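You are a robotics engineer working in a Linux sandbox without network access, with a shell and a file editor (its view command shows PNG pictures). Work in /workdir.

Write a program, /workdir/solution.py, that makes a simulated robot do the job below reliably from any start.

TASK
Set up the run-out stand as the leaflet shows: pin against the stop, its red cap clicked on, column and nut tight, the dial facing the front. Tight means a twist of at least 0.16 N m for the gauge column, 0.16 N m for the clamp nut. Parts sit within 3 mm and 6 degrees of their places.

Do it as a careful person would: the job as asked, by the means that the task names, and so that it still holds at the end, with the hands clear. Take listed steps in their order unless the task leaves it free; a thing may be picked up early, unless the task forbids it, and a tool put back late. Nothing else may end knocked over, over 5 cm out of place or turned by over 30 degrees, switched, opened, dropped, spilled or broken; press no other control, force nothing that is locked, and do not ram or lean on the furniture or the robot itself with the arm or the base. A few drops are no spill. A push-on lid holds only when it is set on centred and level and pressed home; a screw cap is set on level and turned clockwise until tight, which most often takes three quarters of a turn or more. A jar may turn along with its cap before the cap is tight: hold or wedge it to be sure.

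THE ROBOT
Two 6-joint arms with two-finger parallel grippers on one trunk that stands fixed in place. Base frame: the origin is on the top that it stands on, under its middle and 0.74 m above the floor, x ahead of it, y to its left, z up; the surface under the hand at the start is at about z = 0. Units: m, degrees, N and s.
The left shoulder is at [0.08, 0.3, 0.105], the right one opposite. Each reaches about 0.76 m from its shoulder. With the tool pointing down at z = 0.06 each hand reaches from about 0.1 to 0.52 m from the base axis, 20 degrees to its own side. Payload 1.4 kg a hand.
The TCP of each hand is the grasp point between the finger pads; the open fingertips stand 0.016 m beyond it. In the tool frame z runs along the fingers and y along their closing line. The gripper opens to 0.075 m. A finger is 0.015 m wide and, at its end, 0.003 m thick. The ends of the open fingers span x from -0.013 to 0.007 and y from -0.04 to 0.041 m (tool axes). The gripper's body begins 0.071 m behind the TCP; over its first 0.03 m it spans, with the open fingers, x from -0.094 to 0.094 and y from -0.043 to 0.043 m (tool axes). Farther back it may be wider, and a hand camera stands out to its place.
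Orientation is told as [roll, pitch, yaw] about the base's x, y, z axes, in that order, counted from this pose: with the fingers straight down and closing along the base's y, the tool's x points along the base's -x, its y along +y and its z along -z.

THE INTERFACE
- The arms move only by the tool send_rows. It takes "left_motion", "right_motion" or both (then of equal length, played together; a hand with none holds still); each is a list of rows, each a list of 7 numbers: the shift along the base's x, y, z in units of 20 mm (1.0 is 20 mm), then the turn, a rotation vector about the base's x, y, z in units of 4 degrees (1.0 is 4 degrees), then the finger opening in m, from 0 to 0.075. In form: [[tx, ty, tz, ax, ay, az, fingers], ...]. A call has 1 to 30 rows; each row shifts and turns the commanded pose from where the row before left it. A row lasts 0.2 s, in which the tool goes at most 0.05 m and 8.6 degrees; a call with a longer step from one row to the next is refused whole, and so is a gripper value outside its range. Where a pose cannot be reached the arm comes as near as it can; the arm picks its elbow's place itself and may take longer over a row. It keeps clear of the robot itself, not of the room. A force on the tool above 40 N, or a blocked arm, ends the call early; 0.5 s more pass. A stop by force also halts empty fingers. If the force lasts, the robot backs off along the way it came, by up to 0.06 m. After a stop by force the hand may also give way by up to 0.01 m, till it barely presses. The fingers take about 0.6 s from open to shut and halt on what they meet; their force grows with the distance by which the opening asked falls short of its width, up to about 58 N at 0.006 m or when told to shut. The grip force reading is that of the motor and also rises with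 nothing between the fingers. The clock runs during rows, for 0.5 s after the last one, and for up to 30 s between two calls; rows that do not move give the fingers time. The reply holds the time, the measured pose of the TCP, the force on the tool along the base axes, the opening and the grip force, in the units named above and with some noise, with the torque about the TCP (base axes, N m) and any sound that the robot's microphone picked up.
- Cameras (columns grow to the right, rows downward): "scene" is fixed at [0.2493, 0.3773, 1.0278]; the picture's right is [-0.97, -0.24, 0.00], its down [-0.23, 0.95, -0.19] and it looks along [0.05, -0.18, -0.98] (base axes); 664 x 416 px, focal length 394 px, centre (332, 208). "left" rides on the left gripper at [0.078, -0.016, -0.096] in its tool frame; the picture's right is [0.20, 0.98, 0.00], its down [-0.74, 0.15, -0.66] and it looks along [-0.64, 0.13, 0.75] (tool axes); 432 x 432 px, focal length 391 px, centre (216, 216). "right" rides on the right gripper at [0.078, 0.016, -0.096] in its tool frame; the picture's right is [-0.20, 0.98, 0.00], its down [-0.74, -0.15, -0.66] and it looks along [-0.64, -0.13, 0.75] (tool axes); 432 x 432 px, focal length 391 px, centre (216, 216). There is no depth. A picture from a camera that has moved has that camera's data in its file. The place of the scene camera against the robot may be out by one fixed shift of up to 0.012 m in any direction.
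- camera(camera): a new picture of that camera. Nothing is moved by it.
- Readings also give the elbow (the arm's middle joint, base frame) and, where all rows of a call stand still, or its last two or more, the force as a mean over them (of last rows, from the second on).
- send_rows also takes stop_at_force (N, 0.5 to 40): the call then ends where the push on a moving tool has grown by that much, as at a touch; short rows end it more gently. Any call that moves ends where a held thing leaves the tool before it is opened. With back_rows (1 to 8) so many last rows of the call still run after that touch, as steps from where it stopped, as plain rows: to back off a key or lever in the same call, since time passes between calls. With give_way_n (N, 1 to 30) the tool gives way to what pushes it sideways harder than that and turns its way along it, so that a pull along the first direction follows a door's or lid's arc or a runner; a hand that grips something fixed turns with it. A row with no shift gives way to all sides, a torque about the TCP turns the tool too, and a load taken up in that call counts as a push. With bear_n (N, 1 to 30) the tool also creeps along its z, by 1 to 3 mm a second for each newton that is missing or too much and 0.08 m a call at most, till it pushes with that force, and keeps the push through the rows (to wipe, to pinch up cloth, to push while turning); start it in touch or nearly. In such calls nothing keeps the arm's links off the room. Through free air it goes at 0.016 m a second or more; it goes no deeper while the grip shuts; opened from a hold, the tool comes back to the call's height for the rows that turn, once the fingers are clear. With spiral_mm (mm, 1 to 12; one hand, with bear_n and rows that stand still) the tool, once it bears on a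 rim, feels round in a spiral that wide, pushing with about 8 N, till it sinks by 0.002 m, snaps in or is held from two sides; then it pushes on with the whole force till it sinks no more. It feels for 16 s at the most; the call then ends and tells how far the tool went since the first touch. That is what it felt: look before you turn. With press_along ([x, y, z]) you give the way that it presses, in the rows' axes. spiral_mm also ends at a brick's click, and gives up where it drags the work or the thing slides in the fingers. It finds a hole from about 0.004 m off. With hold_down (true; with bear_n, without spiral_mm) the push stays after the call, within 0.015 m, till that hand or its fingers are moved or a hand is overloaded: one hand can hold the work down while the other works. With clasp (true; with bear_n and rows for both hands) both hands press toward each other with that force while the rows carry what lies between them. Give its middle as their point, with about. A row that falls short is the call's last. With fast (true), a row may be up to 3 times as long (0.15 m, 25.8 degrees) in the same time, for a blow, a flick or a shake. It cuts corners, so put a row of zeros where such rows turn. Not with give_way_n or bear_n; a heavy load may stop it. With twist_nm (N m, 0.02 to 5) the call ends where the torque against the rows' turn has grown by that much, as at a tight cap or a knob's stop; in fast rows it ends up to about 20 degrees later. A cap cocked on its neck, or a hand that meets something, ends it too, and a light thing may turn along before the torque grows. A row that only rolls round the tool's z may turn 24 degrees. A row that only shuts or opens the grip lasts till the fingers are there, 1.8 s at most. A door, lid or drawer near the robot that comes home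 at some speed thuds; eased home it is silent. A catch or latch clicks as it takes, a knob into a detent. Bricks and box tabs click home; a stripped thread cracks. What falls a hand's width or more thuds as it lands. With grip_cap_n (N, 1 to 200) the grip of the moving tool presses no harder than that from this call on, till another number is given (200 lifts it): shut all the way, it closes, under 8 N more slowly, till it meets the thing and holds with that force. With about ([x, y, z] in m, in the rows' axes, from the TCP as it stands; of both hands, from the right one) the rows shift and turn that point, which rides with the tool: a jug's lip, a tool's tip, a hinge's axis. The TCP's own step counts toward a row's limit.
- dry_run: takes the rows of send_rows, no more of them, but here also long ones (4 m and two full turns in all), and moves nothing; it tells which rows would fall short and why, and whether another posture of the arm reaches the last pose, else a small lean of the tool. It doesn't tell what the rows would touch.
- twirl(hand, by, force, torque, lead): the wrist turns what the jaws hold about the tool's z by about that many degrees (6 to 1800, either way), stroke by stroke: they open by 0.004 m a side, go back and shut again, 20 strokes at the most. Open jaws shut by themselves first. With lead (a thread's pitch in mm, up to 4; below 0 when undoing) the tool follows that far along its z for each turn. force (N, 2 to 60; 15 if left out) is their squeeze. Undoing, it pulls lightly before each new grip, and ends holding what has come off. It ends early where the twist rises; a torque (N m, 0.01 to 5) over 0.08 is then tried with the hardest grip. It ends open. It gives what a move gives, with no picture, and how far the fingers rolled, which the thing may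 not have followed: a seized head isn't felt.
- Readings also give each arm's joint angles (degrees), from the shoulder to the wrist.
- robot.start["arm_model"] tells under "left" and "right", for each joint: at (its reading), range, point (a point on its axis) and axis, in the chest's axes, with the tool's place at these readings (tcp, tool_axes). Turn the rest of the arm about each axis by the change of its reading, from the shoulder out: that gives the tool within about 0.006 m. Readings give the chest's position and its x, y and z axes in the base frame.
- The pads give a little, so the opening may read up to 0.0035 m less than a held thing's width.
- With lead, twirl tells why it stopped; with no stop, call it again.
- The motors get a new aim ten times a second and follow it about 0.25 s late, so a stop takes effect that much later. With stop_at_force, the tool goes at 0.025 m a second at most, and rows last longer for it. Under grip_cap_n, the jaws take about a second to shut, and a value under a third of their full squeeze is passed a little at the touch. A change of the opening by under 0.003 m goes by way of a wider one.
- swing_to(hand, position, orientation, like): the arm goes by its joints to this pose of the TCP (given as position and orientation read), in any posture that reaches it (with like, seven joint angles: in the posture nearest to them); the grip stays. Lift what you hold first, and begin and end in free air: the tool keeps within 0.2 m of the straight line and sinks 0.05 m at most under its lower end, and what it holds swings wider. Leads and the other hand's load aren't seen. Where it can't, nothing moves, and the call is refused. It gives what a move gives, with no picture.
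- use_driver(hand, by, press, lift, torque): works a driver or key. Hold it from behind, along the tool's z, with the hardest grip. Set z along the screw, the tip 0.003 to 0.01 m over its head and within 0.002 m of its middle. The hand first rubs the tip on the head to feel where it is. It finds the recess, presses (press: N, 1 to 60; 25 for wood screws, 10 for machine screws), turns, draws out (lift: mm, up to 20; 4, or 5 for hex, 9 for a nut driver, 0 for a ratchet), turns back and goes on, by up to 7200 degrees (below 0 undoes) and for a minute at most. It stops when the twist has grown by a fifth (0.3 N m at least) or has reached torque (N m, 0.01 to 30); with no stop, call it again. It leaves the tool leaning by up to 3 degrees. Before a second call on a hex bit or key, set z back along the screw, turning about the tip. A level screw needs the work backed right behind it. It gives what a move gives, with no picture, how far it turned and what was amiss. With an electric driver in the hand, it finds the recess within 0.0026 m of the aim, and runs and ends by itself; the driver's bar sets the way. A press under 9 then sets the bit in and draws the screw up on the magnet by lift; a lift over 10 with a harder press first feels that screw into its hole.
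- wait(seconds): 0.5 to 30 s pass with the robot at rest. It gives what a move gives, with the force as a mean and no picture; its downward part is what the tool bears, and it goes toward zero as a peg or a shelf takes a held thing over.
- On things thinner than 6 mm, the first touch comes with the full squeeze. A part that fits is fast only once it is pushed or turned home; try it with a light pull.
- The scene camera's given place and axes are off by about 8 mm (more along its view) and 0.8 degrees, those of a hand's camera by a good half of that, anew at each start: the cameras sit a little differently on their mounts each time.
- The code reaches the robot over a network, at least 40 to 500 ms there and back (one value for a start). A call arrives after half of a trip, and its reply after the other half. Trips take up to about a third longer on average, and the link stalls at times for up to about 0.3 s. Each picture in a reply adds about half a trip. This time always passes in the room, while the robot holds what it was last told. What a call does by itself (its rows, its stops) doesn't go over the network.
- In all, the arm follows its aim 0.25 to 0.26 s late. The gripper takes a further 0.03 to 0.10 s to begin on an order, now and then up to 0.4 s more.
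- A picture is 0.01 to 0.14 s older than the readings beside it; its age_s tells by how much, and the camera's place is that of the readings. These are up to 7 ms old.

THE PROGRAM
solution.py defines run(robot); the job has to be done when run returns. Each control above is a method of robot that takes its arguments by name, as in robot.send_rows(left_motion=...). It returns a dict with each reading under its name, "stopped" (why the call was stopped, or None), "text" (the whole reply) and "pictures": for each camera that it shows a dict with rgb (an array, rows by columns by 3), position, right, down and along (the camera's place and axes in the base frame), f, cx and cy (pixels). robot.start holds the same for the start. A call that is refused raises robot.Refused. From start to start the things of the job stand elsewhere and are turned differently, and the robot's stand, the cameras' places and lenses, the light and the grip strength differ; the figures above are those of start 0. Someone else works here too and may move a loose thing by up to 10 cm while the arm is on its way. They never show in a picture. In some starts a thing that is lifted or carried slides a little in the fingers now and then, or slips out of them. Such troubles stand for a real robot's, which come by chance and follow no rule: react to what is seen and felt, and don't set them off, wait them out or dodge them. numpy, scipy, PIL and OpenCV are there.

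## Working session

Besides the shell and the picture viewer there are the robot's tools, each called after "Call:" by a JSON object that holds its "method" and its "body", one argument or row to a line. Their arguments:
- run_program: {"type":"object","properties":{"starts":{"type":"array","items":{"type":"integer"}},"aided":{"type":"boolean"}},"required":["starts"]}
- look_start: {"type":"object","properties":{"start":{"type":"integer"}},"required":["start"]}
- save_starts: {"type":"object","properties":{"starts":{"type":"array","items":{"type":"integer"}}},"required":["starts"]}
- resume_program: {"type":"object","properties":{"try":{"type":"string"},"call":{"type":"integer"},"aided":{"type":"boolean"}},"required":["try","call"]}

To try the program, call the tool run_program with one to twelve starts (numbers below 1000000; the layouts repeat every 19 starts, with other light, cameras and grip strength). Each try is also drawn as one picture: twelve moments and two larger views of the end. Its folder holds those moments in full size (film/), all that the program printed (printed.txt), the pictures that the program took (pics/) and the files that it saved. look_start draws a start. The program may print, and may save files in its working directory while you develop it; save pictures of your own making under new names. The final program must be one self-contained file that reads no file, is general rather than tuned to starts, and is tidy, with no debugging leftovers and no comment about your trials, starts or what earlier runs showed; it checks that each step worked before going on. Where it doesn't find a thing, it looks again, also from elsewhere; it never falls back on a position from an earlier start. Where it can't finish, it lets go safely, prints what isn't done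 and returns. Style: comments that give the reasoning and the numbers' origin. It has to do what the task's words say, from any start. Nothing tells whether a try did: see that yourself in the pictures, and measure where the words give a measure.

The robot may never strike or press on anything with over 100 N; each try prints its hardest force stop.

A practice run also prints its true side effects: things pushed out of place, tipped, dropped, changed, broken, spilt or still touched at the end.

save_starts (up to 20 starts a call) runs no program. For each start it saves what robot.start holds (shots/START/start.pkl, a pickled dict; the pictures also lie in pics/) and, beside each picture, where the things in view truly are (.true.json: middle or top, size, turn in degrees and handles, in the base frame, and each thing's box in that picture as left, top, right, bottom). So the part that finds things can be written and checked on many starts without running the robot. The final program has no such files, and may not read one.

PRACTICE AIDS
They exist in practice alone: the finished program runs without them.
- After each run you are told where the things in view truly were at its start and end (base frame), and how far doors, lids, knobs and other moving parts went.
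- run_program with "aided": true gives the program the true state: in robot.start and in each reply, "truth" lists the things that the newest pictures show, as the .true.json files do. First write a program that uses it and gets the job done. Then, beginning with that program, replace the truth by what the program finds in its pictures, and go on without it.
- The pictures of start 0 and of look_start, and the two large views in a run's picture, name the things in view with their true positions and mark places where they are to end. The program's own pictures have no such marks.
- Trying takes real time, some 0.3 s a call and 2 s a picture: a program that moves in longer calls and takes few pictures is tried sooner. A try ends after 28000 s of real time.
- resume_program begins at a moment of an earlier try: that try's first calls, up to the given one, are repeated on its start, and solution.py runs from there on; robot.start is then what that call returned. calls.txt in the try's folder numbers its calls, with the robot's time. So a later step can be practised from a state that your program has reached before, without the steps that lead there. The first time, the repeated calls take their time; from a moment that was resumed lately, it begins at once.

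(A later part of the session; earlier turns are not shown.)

```bash
cd /workdir && cat src/f_bench.py src/i_job.py
```

```text
# ---------------------------------------------------------------- what is known to be where

# A place for a part: its pose, the direction from which it is entered, how far the part slides in,
# how much it is disliked, and the pose that the part then sinks into, if that is another.
Place = namedtuple('Place', 'pose way depth cost ends', defaults=[Z, 0, 0, None])


class Thing:
    """Loose, it has a key in the survey; fitted, a seat on the plate."""

    def __init__(self, kind):
        self.kind, self.key, self.seat = kind, None, None


class Bench:
    """The map of the table, as one hand sees it."""
    # Shares of a thing's edge: 0.65 to 0.9 are found where it is, up to 0.5 where it is half a width off.
    FAINT, GOOD, SURE = 0.3, 0.45, 0.56

    def __init__(self, hand, body):
        self.hand, self.survey, self.body = hand, hand.survey, body
        self.things, self.plate = [], Thing(PLATE)
        self.held, self.hold = None, None       # the thing in the hand, and its pose in the tool's frame
        self.unsure = Shape()                   # where things may stand that are not on the map
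        self.spots = []                         # on the table, where no stranger lies
        self.phantoms = []                      # things and poses at which they were sought in vain
        self.scene_eye = None
        self.keys = itertools.count()

    def pose(self, thing):
        if thing is self.held:
            return self.hand.tool @ self.hold
        return self.survey.poses[thing.key] if thing.seat is None else self.pose(self.plate) @ thing.seat

    def loose(self, kind):
        return [thing for thing in self.things if thing.kind is kind and thing.seat is None]

    def poses(self, kind):
        return [self.pose(thing) for thing in self.loose(kind)]

    def fitted(self):
        return [thing for thing in self.things if thing.seat is not None]

    def enter(self, thing, pose, covariance):
        """Put a thing on the map, or anew after it may have moved."""
        thing.key, thing.seat = next(self.keys), None
        self.survey.place(thing.key, pose, covariance)
        if thing not in self.things:
            self.things.append(thing)

    def stand(self, but=None):
        """The plate and all that sits on it, as one shape."""
        shape = Shape().join(PLATE.shape, np.eye(4))
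        for thing in self.fitted():
            if thing is not but:
                shape.join(thing.kind.shape, thing.seat)
        return shape

    def solids(self, but=(), seen_from=np.eye(4)):
        shape = Shape()
        for thing in self.things:
            if thing not in but:
                shape.fill(thing.kind.shape, inv(seen_from) @ self.pose(thing))
        return shape

    def screens(self, view, but):
        """All that may hide something in a picture, in the camera's frame."""
        shape = self.solids([*but, self.held], self.survey.camera(view.q))
        if self.held and self.held not in but:
            shape.fill(self.held.kind.shape, inv(self.survey.mount) @ self.hold)
        return shape

    def obstacles(self, but=()):
        shape = self.solids([*but, self.held]).fill(self.body, np.eye(4))
        for pose in self.poses(LEAFLET):
            shape.fill(WALL, pose)
        return shape

    def space(self, gap=None, loaded=True, but=()):
        load = shape_balls(self.held.kind.shape, self.hold) if self.held and loaded else None
        gap = max(self.hand.gap, self.hand.opening) if gap is None else gap
        return Space(self.hand, self.obstacles(but).fill(self.unsure, np.eye(4)), gap, load)

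    def sunk(self, thing):
        """How far a thing must rise to be out of the holder."""
        foot = self.pose(thing)[:3, 3]
        inside = any(HOLDER.shape.distance(apply(inv(holder), foot + 0.005 * Z)) < -0.003 for holder in self.poses(HOLDER))
        return HOLDER_TOP * MM - foot[2] if inside else 0.0

    def free_spots(self, thing):
        """Three spots on the table with room for a leaning hand, at a distance where the arm is nimble."""
        obstacles, foot, spots = self.obstacles([thing]), self.hand.arm.foot, []

        def worth(spot):
            return min(obstacles.distance(spot + 0.01 * Z), 0.1) - 0.5 * abs(np.linalg.norm(spot - foot) - 0.29)

        for spot in sorted(self.spots, key=worth, reverse=True):
            if len(spots) < 3 and all(np.linalg.norm(spot - other) > 0.08 for other in spots):
                spots.append(spot)
        return spots

    def rests(self, thing):
        """Places where a part can lie while the hand takes a new grip."""
        kind, obstacles, spots, places = thing.kind, self.obstacles([thing]), self.free_spots(thing), []
        if kind in (CAP, NUT):      # from a higher place the hand can take a low part from the side
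            spots += [apply(holder, MM * np.array([x, 0, HOLDER_TOP])) for holder in self.poses(HOLDER) for x in (-62, -27, 35, 62)]
            spots += [apply(self.pose(self.plate), MM * np.array([x, 35, SEAT])) for x in (-72, 72)]
        for stance, period in kind.stances[kind in HOLES:]:     # those from the holder cannot stand by themselves
            for spot, heading in itertools.product(spots, np.arange(0, period, 30)):
                pose = frame(about(Z, heading), spot) @ stance
                points = apply(pose, np.concatenate(kind.shape.corners))
                points[:, 2] = np.maximum(points[:, 2], spot[2] + 0.009)
                rolls = len(kind.turns) >= ROUND and abs(stance[2, 2]) < 0.9
                if obstacles.distance(points).min() > 0.007 and not (rolls and spot[2] > 0):
                    places.append(Place(pose, cost=9 * rolls))
        if kind is DIAL:            # in the gauge arm it can stand facing any way
            places += [Place(self.pose(self.plate) @ dict(STEPS)[DIAL] @ frame(about(Z, heading)), Z, kind.depth, 2)
                       for heading in range(30, 360, 30)]
        return places

    def makeshift_rests(self):
        """Poses just over the table for the held part, in which the hand needs hardly lean."""
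        corners, places = np.concatenate(self.held.kind.shape.corners), []
        for spot, lean, height in itertools.product(self.free_spots(self.held), (0, 25), (0.002, 0.008, 0.016)):
            R = about(Z, bearing(spot - self.hand.arm.foot)) @ about(Y, -lean) @ DOWN @ self.hold[:3, :3]
            pose = frame(R, spot - R @ self.held.kind.middle * [1, 1, 0] + (height - (corners @ R[2]).min()) * Z)
            places.append(Place(pose, cost=100 + height / MM, ends=pose))
        return places

    def unexplained(self, view, thing):
        """A picture without the edges of the other things on the map, which a lost one might be taken for."""
        eye, traces = self.survey.camera(view.q), []
        for other in self.things:
            if other is not thing and other is not self.held and other.seat is None:
                whole = other is self.plate
                shape, screens = self.stand(thing) if whole else other.kind.shape, self.screens(view, [thing, other] + whole * self.fitted())
                seen = inv(eye) @ self.pose(other)
                if view.shows(apply(seen, other.kind.middle), other.kind.radius):
                    match = other.kind in (PLATE, HOLDER) and view.match(shape, seen, doubt(2, 0.5), screens, 1)
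                    seen = match.pose if match and match.score > self.GOOD else seen
                    points, normals, _ = view.trace(shape, seen, screens)
                    traces.append((apply(seen, points), normals))
        return view.without(traces)

    def sight(self, view, thing, least=GOOD, off=0):
        """Look for a loose thing, or the whole stand, where the map has it, or some mm off; a good match refines the map."""
        whole = thing is self.plate
        shape = self.stand() if whole else thing.kind.shape
        expected, covariance = self.survey.expect(view.q, thing.key)
        spread = in_axes(doubt([off, off, 0.4 * off], [0.1 * off, 0.1 * off, 0.5 * off]), self.pose(thing)[:3, :3])
        match = view.match(shape, expected, covariance + spread, self.screens(view, [thing] + (self.fitted() if whole else [])))
        if match: log('  sight', thing.kind.name, 'score %.2f len %d' % (match.score, match.length), six(offset(expected, match.pose)), snap(thing.kind.name, view, [(shape, match.pose)]))  #dbg
        if match and match.score > least:
            if off:
                self.enter(thing, self.pose(thing), spread)
            self.survey.add(thing.key, view.q, match)
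            return match

    def way_round(self, view, thing, seen):
        """By how many edge points a picture speaks for a part at a pose, and against it lying end for end."""
        (edges, reverse), screens = TELLTALES[thing.kind], self.screens(view, [thing])
        matches = [view.match(edges, pose, doubt(0.4, 0.1), screens, 1) for pose in (seen, seen @ reverse)]
        return sum(sign * (match.score - self.GOOD) * match.length for sign, match in zip((1, -1), matches) if match)

    def inspect(self, target, heading, slant, distance):
        """A picture of a point, from a heading (0 is the arm's side) and a slant from the vertical."""
        toward = about(Z, bearing(self.hand.arm.foot - target) + heading) @ about(Y, slant) @ Z
        if any(self.space().go(T) for T in self.space(OPEN).viewpoints(target, toward, distance)[:3]):
            return self.wide_look()

    def wide_look(self):
        if not self.held and self.hand.opening < OPEN:      # open fingers hide less
            self.hand.grip(OPEN)
        return self.hand.look()

    def scene(self):
        return View(self.hand.robot.camera(camera='scene')['pictures']['scene'])

    def watch(self, view=None):
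        """Raise Missing if a picture shows bare mat where the map has a thing: it may now stand in the way."""
        eye = self.survey.camera(view.q) if view else self.scene_eye
        if eye is None:
            return
        view = view or self.scene()
        for thing in self.things:
            kind, seen = thing.kind, inv(eye) @ self.pose(thing)
            # A pin or a rod mirrors the mat too well for this test.
            if thing.seat is None and thing is not self.held and kind not in (PIN, ROD, LEAFLET):
                if view.shows(apply(seen, kind.middle), -kind.radius):
                    mask = view.cover(kind.shape, seen)
                    share = (view.colours[cv2.dilate(mask, np.ones((7, 7))) > 0] != MAT).sum() / mask.sum()
                    if share < 0.3: log('   watch', kind.name, 'scene' if view.q is None else 'hand', '%.2f' % share)  #dbg
                    if share < (0.5 if kind in (PLATE, HOLDER) else 0.03):
                        raise Missing(thing)


# ---------------------------------------------------------------- the job

class Job:
    """Goes through the leaflet's steps, and makes good what goes wrong on the way."""
    TRIES = 10      # for one step

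    def __init__(self, robot):
        self.robot, self.hands = robot, [Hand(robot, side) for side in ('left', 'right')]
        self.bench = self.finder = self.fitter = None
        self.parts = {}     # the thing that serves for each step, once it is chosen

    def begin(self):
        """Find the work, with the arm that is nearer to it."""
        for hand in self.hands:
            hand.draw_in()
        feet, known = np.array([hand.arm.foot for hand in self.hands]), robot_body(self.hands, self.hands)
        scene = View(self.robot.camera(camera='scene')['pictures']['scene'])
        leaflet, middle = in_scene(scene, LEAFLET, known, feet), np.array([0.3, 0, 0])
        if leaflet is not None:
            known.fill(LEAFLET.shape, leaflet).fill(WALL, leaflet)
            middle = apply(leaflet, -0.29 * Y)      # the work lies in front of it
        plate = in_scene(scene, PLATE, known, feet)
        middle = middle if plate is None else plate[:3, 3]
        for hand in sorted(self.hands, key=lambda hand: np.linalg.norm(hand.arm.foot - middle)):
            log('arm', hand.side, middle, leaflet is not None and show(leaflet))  #dbg
            self.bench = Bench(hand, robot_body(self.hands, [other for other in self.hands if other is not hand]))
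            self.finder, self.fitter = Finder(self.bench, middle), Fitter(self.bench)
            if leaflet is not None:
                self.bench.enter(Thing(LEAFLET), leaflet, doubt([20, 20, 0.5], [0.3, 0.3, 2]))
            if self.finder.first():
                return
        raise Setback('no base plate is to be seen within reach')

    def recover(self, trouble, seat, again):
        """Get the hand clear and the map right; where trouble comes again, the part gets a new grip."""
        bench, hand, fitter = self.bench, self.bench.hand, self.fitter
        lost, hints = getattr(trouble, 'thing', None), []
        if isinstance(trouble, Dropped):
            lost, width, hand.width = bench.held, hand.width, None
            hints = [bench.survey.poses[lost.key], bench.pose(bench.plate) @ seat]
            bench.enter(lost, bench.pose(lost), doubt(5, 5))
            bench.held = None
            hand.grip(width + PLAY / 2)
        elif lost in bench.things:
            bench.phantoms.append((lost, bench.pose(lost)))
        fitter.withdraw()
        if lost:
            self.finder.again(lost, bench.pose(lost), hints)
            fitter.looked_for = lost
        elif isinstance(trouble, Cornered) and again:
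            fitter.shove(trouble.cornered)
        elif bench.held and again:
            fitter.put_away(seat)

    def step(self, number, trouble=None):
        (kind, seat), bench = STEPS[number], self.bench
        if number not in self.parts:
            goal = apply(bench.pose(bench.plate), seat[:3, 3])
            self.parts[number] = min(bench.loose(kind), key=lambda thing: np.linalg.norm(bench.pose(thing)[:3, 3] - goal))
        thing, bench.hand.barred = self.parts[number], []
        for attempt in range(self.TRIES):
            log('STEP', number, kind.name, trouble or '', 't=%.0f' % bench.hand.reply['time']); dump(bench, number, attempt)  #dbg
            try:
                if trouble:
                    print('%s: %.80s' % (kind.name, trouble))
                    self.recover(trouble, seat, attempt % 2 == 0)
                if thing not in bench.things:
                    raise Missing(thing)
                self.fitter.fit(thing, seat)
                return attempt == 0
            except Setback as setback:
                trouble = setback
        raise Setback('gave up on the ' + kind.name)

    def check(self):
        """Look the stand over from both sides, and fit anew what has left its place since its step."""
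        bench, fitter = self.bench, self.fitter
        # What is screwed on, or has the column through it, cannot be knocked off.
        doubtful = {number: thing for number, thing in self.parts.items() if thing.kind in (VEE, STOP, PIN, CAP, DIAL)}
        for heading in -45, 45:
            view = doubtful and bench.inspect(apply(bench.pose(bench.plate), 0.07 * Z), heading, 50, 0.28)
            for number, thing in list(doubtful.items()) if view else ():
                if fitter.measure(view, thing, STEPS[number][1])[1] < 0.002:
                    del doubtful[number]
        log('doubtful', list(doubtful))  #dbg
        for number, thing in doubtful.items():
            try:
                fitter.confirm(thing, STEPS[number][1])
            except Setback as setback:
                self.step(number, setback)

    def work(self):
        self.begin()
        for number in range(len(STEPS)):
            if not self.step(number) or number == len(STEPS) - 1:     # a part that fell may have hit another
                self.check()

    def finish(self):
        """Put down what the hand still holds, and draw it clear."""
        bench = self.bench
        for _ in range(4 if bench else 0):
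            try:
                self.fitter.withdraw()
                if bench.held:
                    self.fitter.set_down(bench.rests(bench.held))
                if bench.space().reach(np.r_[bench.hand.q[0], Hand.DRAWN_IN]):
                    return
            except Dropped:
                bench.held = bench.hand.width = None
            except Setback as setback:
                print(setback)
                bench.scene_eye = None      # a thing that has been moved need not be found any more


def run(robot):
    job = Job(robot)
    try:
        job.work()
    except (Setback, robot.Refused) as setback:
        print(setback)
    finally:
        job.finish()
    undone = [kind.name for number, (kind, _) in enumerate(STEPS) if number not in job.parts or job.parts[number].seat is None]
    print('Not fitted: ' + ', '.join(undone) if undone else 'The stand is set up.')
    log('END', undone, judge(job))  #dbg
```

```bash
cd /workdir && cat src/e_hand.py
```

```text
# ---------------------------------------------------------------- moving one hand

class Hand:
    """Takes true poses and postures, and turns them into rows for the motors."""
    STICK = DEG * np.array([0.05, 0.12, 0.2, 0.5, 0.5, 0.45])      # by how much friction makes each joint trail
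    MOST_SAG = DEG * np.array([0.5, 0.8, 1, 1, 0.7, 0.7])          # a greater miss is not weight but an obstacle
    GIVE = 1 / np.array([220, 450, 400, 28, 20, 19])                # radians for each N m, from presses on the work
    DRAWN_IN = DEG * np.array([-25, 101, 99, 0, 0])                 # joints 2 to 6, with the hand well above the parts

    def __init__(self, robot, side):
        self.robot, self.side, self.arm = robot, side, Arm(robot.start, side)
        self.note(robot.start)
        self.aim, self.opening = self.read, OPEN        # the commanded pose is followed in the readings' terms
        self.sure = True                                # whether aim is exact; a stop leaves it a few mm off
        self.sense, self.sag = np.zeros(6), np.zeros(6)     # the command leads by sense * STICK + sag
        self.width, self.snapped = None, False          # of what it holds; whether a snap was heard
        self.barred = []                                # postures that it has found no way to
        self.nominal = inv(self.read) @ camera_pose(robot.start['pictures'][side])
        self.survey = Survey(self.arm, self.nominal)

    def note(self, reply):
        self.reply, self.read = reply, read_pose(reply, self.side)
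        self.q, self.gap = self.arm.solve(self.read), reply[self.side + '_finger_gap']
        self.force, self.moment = (np.array(reply[self.side + name]) for name in ('_contact_force', '_moment'))

    @property
    def tool(self):
        return self.survey.tool(self.q)

    def _row(self, step):
        return [*(step[:3] / 0.02).tolist(), *(step[3:] / (4 * DEG)).tolist(), self.opening]

    def send(self, aims, **options):
        """Rows through the commanded poses; gives the reason if they did not all run."""
        rows = []
        for step in map(difference, [self.aim, *aims], aims):
            count = int(max(np.linalg.norm(step[:3]) / 0.048, np.linalg.norm(step[3:]) / (8.4 * DEG))) + 1
            rows += count * [self._row(step / count)]
        self.aim = aims[-1]
        for first in range(0, len(rows), 30):
            self.note(self.robot.send_rows(**{self.side + '_motion': rows[first:first + 30]}, **options))
            tap(self, aims[-1], len(rows), options)  #dbg
            self.snapped |= any(sound in str(self.reply.get('heard')) for sound in ('snap', 'click'))
            short = [key for key in self.reply if key.startswith(self.side + ' hand')]
            stopped = self.reply['stopped'] or ''.join(short)
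            if stopped or 'bear_n' in options:      # the robot has dropped the other rows, or gone its own way
                self.aim, self.sure, self.sense = self.read, False, np.zeros(6)
                log('   STOP', stopped, self.force, self.gap)  #dbg
            if self.width and self.gap < self.width - 0.006:
                raise Dropped('the part has slipped out of the fingers')
            if stopped:
                return stopped

    def follow(self, postures, lead=0, **options):
        """Go through the given readings, each joint's command ahead of it by its friction."""
        commands = []
        for before, q in zip([self.q, *postures], postures):
            self.sense = np.clip(self.sense + (q - before) / (0.2 * DEG), -1, 1)
            commands.append(q + self.sense * self.STICK + self.sag + lead)
        return self.send(self.arm.chain(np.array(commands))[0], **options)

    def must(self, postures, **options):
        stopped = self.follow(postures, **options)
        if stopped:
            raise Setback('the arm did not get through: ' + stopped)

    def press(self, T, point, force):
        """At a true pose, push with a point of the tool: each joint's command leads by what that force bends it.

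        The wrist is ten times softer than the arm, so a command that merely lay beyond the work would push askew.
        """
        q = self.survey.motor_joints(T)
        _, axes, joints = self.arm.chain(self.survey.true_joints(q))
        if np.isnan(q).any():
            raise Setback('the way leads out of reach')
        self.must([q, q], lead=self.GIVE * (np.cross(axes, apply(T, point) - joints) @ force))

    def grip(self, opening, **options):
        self.opening = float(np.clip(opening, 0, OPEN))
        self.send([self.aim] * 2, **options)

    def resume(self):
        """In free air, make the commanded pose a known one again; rows only tell steps from it."""
        if not self.sure:
            read = self.read
            try:
                self.note(self.robot.swing_to(hand=self.side, position=self.reply[self.side + '_position'],
                                              orientation=self.reply[self.side + '_orientation'],
                                              like=self.reply[self.side + '_joint angles']))
            except self.robot.Refused:
                log('   resume refused')  #dbg
                return
            self.aim, self.sure, self.sense = read, True, np.zeros(6)

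    def paced(self, postures, speed):
        """Postures along straight lines in joint space that ease in and out; speed is in metres a row."""
        fine = np.concatenate([np.linspace(a, b, 40) for a, b in zip(postures, postures[1:])])
        poses = self.arm.chain(fine)[0]
        swing = np.linalg.norm(np.diff(poses[:, :3, :3], axis=0), axis=(1, 2)) / 2 ** 0.5
        way = np.r_[0, np.cumsum(np.maximum(np.linalg.norm(np.diff(poses[:, :3, 3], axis=0), axis=1), 0.27 * swing))]
        marks = [0.0]
        while marks[-1] < way[-1]:
            marks.append(marks[-1] + min(speed, 0.004 + 0.45 * min(1.6 * marks[-1], way[-1] - marks[-1])))
        return np.stack([np.interp(marks[1:] or marks, way, joint) for joint in fine.T], 1)

    def draw_in(self):
        """Up and in toward the arm's own foot, without a swing to the side, where nothing has been seen yet."""
        first = self.arm.solve(shifted(self.read, 0.04 * Z - 0.07 * about(Z, self.q[0] / DEG)[:, 0]))
        first = np.clip(first, self.arm.limits[:, 0] + 3 * DEG, self.arm.limits[:, 1] - 3 * DEG)
        self.must(self.paced([self.q, first, np.r_[self.q[0], self.DRAWN_IN]], 0.03))

    def allowed(self, postures):
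        """Whether the robot, which keeps clear of itself, would go all this way."""
        aims = self.arm.chain(np.array(postures))[0]
        rows = [self._row(step) for step in map(difference, [self.aim, *aims], aims)]
        try:
            return 'short' not in self.robot.dry_run(**{self.side + '_motion': rows})['text']
        except self.robot.Refused:
            return False

    def line(self, T, step=0.008, start=None, **options):
        """Straight to a true pose, in rows of that length at the most."""
        start = self.tool if start is None else start
        way = difference(start, T)
        count = int(max(np.linalg.norm(way[:3]), 0.2 * np.linalg.norm(way[3:])) / step) + 1
        postures = self.survey.motor_joints(np.array([moved(start, way * (i + 1) / count) for i in range(count)]))
        if np.isnan(postures).any():
            raise Setback('the way leads out of reach')
        self.must(postures, **options)

    def settle(self, T, point=(0, 0, 0), within=0.0007, tries=4):
        """Come to rest with a point of the tool as near as may be to where it is at T."""
        self.line(T)
        want, goal = self.survey.motor_joints(T), apply(T, point)
        for _ in range(tries):
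            tool, axes, joints = self.arm.chain(self.survey.true_joints(self.q))
            miss, level = goal - apply(tool, point), np.linalg.norm(difference(tool, T)[3:]) < 0.5 * DEG
            if level and np.linalg.norm(miss) < within:
                break
            behind = want - self.q
            self.sag = np.clip(self.sag + 0.6 * behind * (self.sense * np.sign(behind) > 0.99), -self.MOST_SAG, self.MOST_SAG)
            if level:       # the wrist sticks most, so the three big joints make up the rest
                want = self.q + np.r_[np.linalg.solve(np.cross(axes[:3], goal - joints[:3]).T, miss), 0, 0, 0]
                self.sense[3:] *= 0.5
            else:
                want = self.survey.motor_joints(T)
            self.must([want])

    def look(self):
        reply = self.robot.camera(camera=self.side)
        note_truth(reply)  #dbg
        picture = reply['pictures'][self.side]
        self.read = camera_pose(picture) @ inv(self.nominal)
        self.q = self.arm.solve(self.read)
        view = View(picture, self.q, self.gap)
        view.set_hand(self.survey.mount)
        return view

    def seat_camera(self, view):
        """Fit the fingers in a picture: that tells where the camera sits on the hand."""
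        mount, covariance = self.survey.mount_prior
        to_tool = carried(inv(mount))
        covariance = to_tool @ covariance @ to_tool.T
        match = View(view.picture, view.q, view.gap).match(fingers(view.gap), inv(mount), covariance)
        if match and match.score > 0.45:
            to_camera = carried(inv(match.pose))
            covariance = np.linalg.inv(np.linalg.inv(covariance) + 0.1 * match.H)   # neighbouring points err alike
            self.survey.mount_prior = (inv(match.pose), to_camera @ covariance @ to_camera.T)
            self.survey.adjust(2)
            return True
        return False


# ---------------------------------------------------------------- keeping clear

def robot_body(hands, resting):
    """The camera mast at the origin, the feet of both arms, and the arms that do not move."""
    body = Shape().lathe([(55, 0, 0), (55, 60, 0), (25, 120, 0), (25, 900, 0)])
    for hand in hands:
        body.fill(Shape().block((-38, -101, 0), (38, 101, 22)).lathe([(45, 0, 0), (45, 140, 0)]), frame(p=hand.arm.foot))
    for hand in resting:
        tool, _, joints = hand.arm.chain(hand.q)
        for a, b in zip(joints[1:4] / MM, joints[2:5] / MM):
            body.lathe([(50, -45, 0), (50, np.linalg.norm(b - a) + 45, 0)], a, unit(b - a))
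        body.fill(Shape().block((-100, -65, -170), (100, 65, -50)).block((-65, -60, -50), (10, 60, 16)), tool)
    return body


def hand_balls(gap, mount):
    """Balls (centre, radius) in tool axes that fill the fingers, the gripper's body and the camera."""
    balls, half = [], gap / 2 / MM
    for z in (13, 7, 0, -8, -17, -27, -39, -52):
        back, front, inner, outer = (np.interp(-z, -FINGER[:, 0], column) for column in FINGER.T[1:])
        r = (outer - inner) / 2
        for x in np.linspace(back + r, front - r, 2 + int((front - back) / 25)):
            balls += [(x, side * (half + inner + r), z, r) for side in (-1, 1)]
    roots = [(-84, 24, -62, 12), (-78, 14, -66, 14), (-54, 17, -66, 15), (-28, 17, -66, 15), (-4, 18, -66, 14)]
    balls += [(x, side * (half + y), z, r) for x, y, z, r in roots for side in (-1, 1)]
    balls += [(x, y, -80, 15) for x in (-81, -44, -7) for y in (-29, 0, 29)]        # the fingers' rails
    balls += [(-44, 0, -108, 36), (-44, 0, -150, 36), (-82, 0, -102, 18)]           # the motors
    camera = apply(mount, [0, 0, -0.013]) / MM                                      # a 26 mm cube on a stalk
    balls += [(*camera, 21)] + [(*(camera + s * ([-15, 0, -110] - camera)), 10) for s in (0.3, 0.55, 0.8)]
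    return np.array(balls) * MM


def link_balls(axes, joints):
    """Centres and radii of balls along the forearm and round the wrist's motors, for a stack of postures."""
    centres = [(1 - s) * joints[:, 2] + s * joints[:, 3] for s in (0.3, 0.5, 0.75, 1)]
    return np.stack(centres + [joints[:, 4], joints[:, 4] - 0.062 * axes[:, 4]], 1), np.array([0.045] * 4 + [0.04, 0.044])


def shape_balls(shape, pose):
    """Points all over a shape's solids, as balls of no size."""
    points = []
    for corners in shape.corners:
        corners = corners[::1 + len(corners) // 13]
        for a, b in itertools.combinations(corners, 2):
            points += list(np.linspace(a, b, 2 + int(np.linalg.norm(b - a) / 0.012)))
    points, kept = np.array(points), []
    far = np.linalg.norm(points - points.mean(0), axis=1)
    while len(kept) < 60 and far.max() > 0.004:
        kept.append(points[far.argmax()])
        far = np.minimum(far if len(kept) > 1 else np.inf, np.linalg.norm(points - kept[-1], axis=1))
    return np.c_[apply(pose, kept), np.zeros(len(kept))]


class Space:
    """How much room the arm has among given obstacles, and ways that keep it."""
    FAR = 0.04                                  # more room than this is of no interest
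    TRAVEL = [0.4, 0.4, 0.3, 0.2, 0.2, 0.1]     # how far each joint moves the hand, in metres a radian

    def __init__(self, hand, obstacles, gap, load=None):
        self.hand, self.survey, self.obstacles, self.load = hand, hand.survey, obstacles, load
        balls = hand_balls(gap, self.survey.mount)
        # Balls go in groups, and only the groups that come near a solid's box are tested against it.
        groups = np.digitize(balls[:, 2], [-0.058, -0.02]) + 3 * (balls[:, 0] > 0.02)
        self.groups = [balls[groups == group] for group in set(groups)] + ([] if load is None else [load])
        self.boxes = np.array([(corners.min(0), corners.max(0)) for corners in obstacles.corners])

    def _clearance(self, centres, radii):
        room = np.minimum((centres[..., 2] - radii).min(1), self.FAR)
        low, high = (centres - radii[:, None]).min(1), (centres + radii[:, None]).max(1)
        apart = np.maximum(self.boxes[:, 0, None] - high, low - self.boxes[:, 1, None]).max(2)
        for i in np.argsort(apart.min(1)):
            near = (apart[i] < room) & (room > -0.03)
            if near.any():
                points, planes = centres[near], self.obstacles.solids[i]
                outside = np.maximum(self.boxes[i, 0] - points, points - self.boxes[i, 1]).max(2)
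                close = outside - radii < room[near, None]
                outside[close] = np.maximum(outside[close], (points[close] @ planes[:, :3].T + planes[:, 3]).max(1))
                room[near] = np.minimum(room[near], (outside - radii).min(1))
        return room

    def room(self, q):
        """For each posture, the least distance to an obstacle or the table."""
        tool, axes, joints = self.hand.arm.chain(self.survey.true_joints(q))
        room = self._clearance(*link_balls(axes, joints))
        for balls in self.groups:
            free = room > -0.03
            if free.any():
                centres = balls[:, :3] @ tool[free, :3, :3].transpose(0, 2, 1) + tool[free, None, :3, 3]
                room[free] = np.minimum(room[free], self._clearance(centres, balls[:, 3]))
        # The camera on its stalk can also meet the upper arm.
        upper, eye = unit(joints[:, 2] - joints[:, 1]), tool[:, :3, 3] + tool[:, :3, :3] @ self.survey.mount[:3, 3] - joints[:, 1]
        along = np.clip((eye * upper).sum(1, keepdims=True), 0, self.hand.arm.links[0])
        return np.minimum(room, np.linalg.norm(eye - along * upper, axis=1) - 0.065)

    def cost(self, poses, spare=0.008):
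        """For each row of poses that the tool is to pass: 0 if easy, more if tight, inf if not possible."""
        q = self.survey.motor_joints(poses)
        margin = self.hand.arm.margin(q).min(1)
        cost, ok = np.full(len(q), np.inf), margin > 2
        for barred in self.hand.barred:
            ok &= np.linalg.norm((q - barred) * self.TRAVEL, axis=2).min(1) > 0.025
        if ok.any():
            room = self.room(q[ok].reshape(-1, 6)).reshape(-1, q.shape[1]).min(1)
            cost[ok] = np.where(room > 0.1 * spare, 6 * np.maximum(0, 1 - room / spare) ** 2, np.inf)
            cost[ok] += 2 * np.maximum(0, 1 - margin[ok] / 10) ** 2
        return cost

    def _raised(self, q, up, inward):
        """A posture higher up and nearer to the arm's foot; the tool tilts where the wrist runs out."""
        arm = self.hand.arm
        T = shifted(arm.chain(q)[0], up * Z - inward * about(Z, q[0] / DEG)[:, 0])
        return np.clip(arm.solve(T), arm.limits[:, 0] + 3 * DEG, arm.limits[:, 1] - 3 * DEG)

    def _price(self, route, least):
        dense = np.concatenate([np.linspace(a, b, 2 + int(abs(b - a).max() / (2.5 * DEG))) for a, b in zip(route, route[1:])])
        steps = np.linalg.norm(np.diff(dense, axis=0) * self.TRAVEL, axis=1)
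        way, room = np.r_[0, np.cumsum(steps)], self.room(dense)
        # The tool strays by up to a centimetre when it moves fast, less where it eases in and out.
        need = np.minimum(0.02, np.minimum(room[0] + 0.3 * way, room[-1] + 0.3 * (way[-1] - way)))
        return np.inf if room.min() < least else way[-1] + 3 * np.maximum(0, need - room).max() / 0.02

    def _low_route(self, goal, least):
        """The cheapest way through a lattice round the direct one, where it costs to hold the load high.

        What slips out of the fingers low down lands softly and stays near.
        """
        arm, start = self.hand.arm, self.hand.q
        direct = arm.chain(np.linspace(start, goal, 3 + int(np.linalg.norm((goal - start) * self.TRAVEL) / 0.015)))[0]
        chord = (direct[-1] - direct[0])[:3, 3] + 0.002 * about(Z, start[0] / DEG)[:, 1]
        sides, ups = np.arange(-5, 6)[:, None, None] * 0.022 * unit(np.cross(Z, chord)), np.arange(-8, 13)[:, None] * 0.012 * Z
        places = direct[:, None, None, :3, 3] + sides + ups
        swing = np.angle(((places - arm.foot) @ [1, 1j, 0]) / ((direct[:, None, None, :3, 3] - arm.foot) @ [1, 1j, 0]))
        poses = np.tile(direct[:, None, None], places.shape[1:3] + (1, 1))
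        poses[..., :3, 3] = places
        poses[..., :3, :3] = Rotation.from_rotvec(swing.reshape(-1, 1) * Z).as_matrix().reshape(swing.shape + (3, 3)) @ poses[..., :3, :3]
        q = np.clip(arm.solve(poses), arm.limits[:, 0] + 2 * DEG, arm.limits[:, 1] - 2 * DEG).reshape(-1, 6)
        index, room = np.arange(len(q)).reshape(swing.shape), np.zeros(len(q))
        ends = index[[0, -1], 5, 8]
        q[ends] = start, goal
        tool = self.survey.tool(np.nan_to_num(q))
        height = (tool[:, 2, :3] @ self.load[:, :3].T).min(1) + tool[:, 2, 3]
        ok = ~np.isnan(q).any(1) & (height > 0.005) & (height < 0.07 + max(0.08, *height[ends]))
        room[ok] = np.minimum(self.room(q[ok]), height[ok] - 0.005)
        toll = 1 + height / 0.03 + 40 * np.maximum(0, 1 - room / 0.022) ** 2
        steps = [(index[tuple(slice(max(0, -d), -d if d > 0 else None) for d in step)].ravel(),
                  index[tuple(slice(max(0, d), d if d < 0 else None) for d in step)].ravel())
                 for step in itertools.product((0, 1), (-1, 0, 1), (-1, 0, 1)) if any(step)]
        a, b = np.concatenate(steps, 1)
        a, b = (end[np.minimum(room[a], room[b]) > max(least - 0.005, 0)] for end in (a, b))
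        lengths = np.hypot(np.linalg.norm((tool[a] - tool[b])[:, :3, 3], axis=1), 0.1 * np.linalg.norm(q[a] - q[b], axis=1))
        graph = coo_matrix((lengths * (toll[a] + toll[b]), (a, b)), (len(q), len(q))).tocsr()
        before, nodes = dijkstra(graph, indices=ends[0], return_predecessors=True)[1], [ends[1]]
        while before[nodes[0]] >= 0:
            nodes.insert(0, before[nodes[0]])
        route = q[nodes]
        route[1:-1] = (route[:-2] + 2 * route[1:-1] + route[2:]) / 4
        return [list(route)] if len(route) > 1 and self._price(route, least) < np.inf else []

    def routes(self, goal):
        """Lists of postures from where the arm is to the goal, the easy ones first."""
        start = self.hand.q
        least = min(0.008, *self.room(np.array([start, goal]))) - 0.002
        if self.load is not None:
            yield from self._low_route(goal, least)
        fine = 0.25 + np.linalg.norm((goal - start) * self.TRAVEL)
        heights = [self.hand.arm.chain(q)[0][2, 3] for q in (start, goal)]
        options, poor = [[start, goal]], []
        for inward, up in itertools.product((0, 0.06, 0.14), (0.02, 0.05, 0.09, 0.14, 0.2)):
            a, b = (self._raised(q, max(heights) + up - z, inward) for q, z in zip((start, goal), heights))
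            first, last = (self._raised(q, min(up, 0.05), 0) for q in (start, goal))
            options += [start, a, goal], [start, b, goal], [start, a, b, goal], [start, first, a, b, last, goal]
        for route in options:
            if not np.isnan(route).any():
                price = self._price(route, least)
                if price < fine:
                    yield route
                elif price < np.inf:
                    poor.append((price, route))
        for _, route in sorted(poor, key=lambda entry: entry[0]):
            yield route

    def reach(self, goal, speed=0.035, then=()):
        """Go to a posture by a free way, if the robot would also go on from there to further poses."""
        if not self.hand.arm.margin(goal) > 1:
            return False
        if self.room(goal[None])[0] > 0:
            for route in itertools.islice(self.routes(goal), 5):
                postures = self.hand.paced(route, speed)
                if self.hand.allowed([*postures[::-1 - len(postures) // 24][::-1], *map(self.survey.motor_joints, then)]):
                    self.hand.sag *= 0.5        # it differs with the posture
                    self.hand.must(postures)
                    self.hand.resume()
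                    return True
        log('   no route', (goal / DEG).round())  #dbg
        self.hand.barred.append(goal)
        return False

    def go(self, T, speed=0.035, then=()):
        return self.reach(self.survey.motor_joints(T), speed, then)

    def viewpoints(self, target, toward, distance, below=0.2):
        """Tool poses, best first, from which the camera looks at a point from a given direction.

        below sets the point that far (as a slope) from the picture's middle, away from the fingers.
        """
        heading = bearing(target - self.hand.arm.foot)
        grid = np.array(list(itertools.product(range(-105, 106, 15), range(-50, 41, 10), (-25, 0, 25))))
        R = about(Z, heading) @ Rotation.from_euler('ZYX', grid, degrees=True).as_matrix() @ DOWN
        mount = self.survey.mount
        sight = R @ mount[:3, :3] @ unit([0, -below, 1])
        poses = np.tile(np.eye(4), (len(R), 1, 1))
        poses[:, :3, :3], poses[:, :3, 3] = R, target - distance * sight - R @ mount[:3, 3]
        q = self.survey.motor_joints(poses)
        cost = np.arccos(np.clip(-sight @ toward, -1, 1)) / (10 * DEG) + 0.3 * abs(q - self.hand.q).sum(1)
        cost[~(self.hand.arm.margin(q) > 4)] = np.inf
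        order = np.argsort(cost)[:min(60, np.isfinite(cost).sum())]
        cost = cost[order] + self.cost(poses[order, None], 0.03) * 2
        return [poses[order[i]] for i in np.argsort(cost) if cost[i] < np.inf]
```

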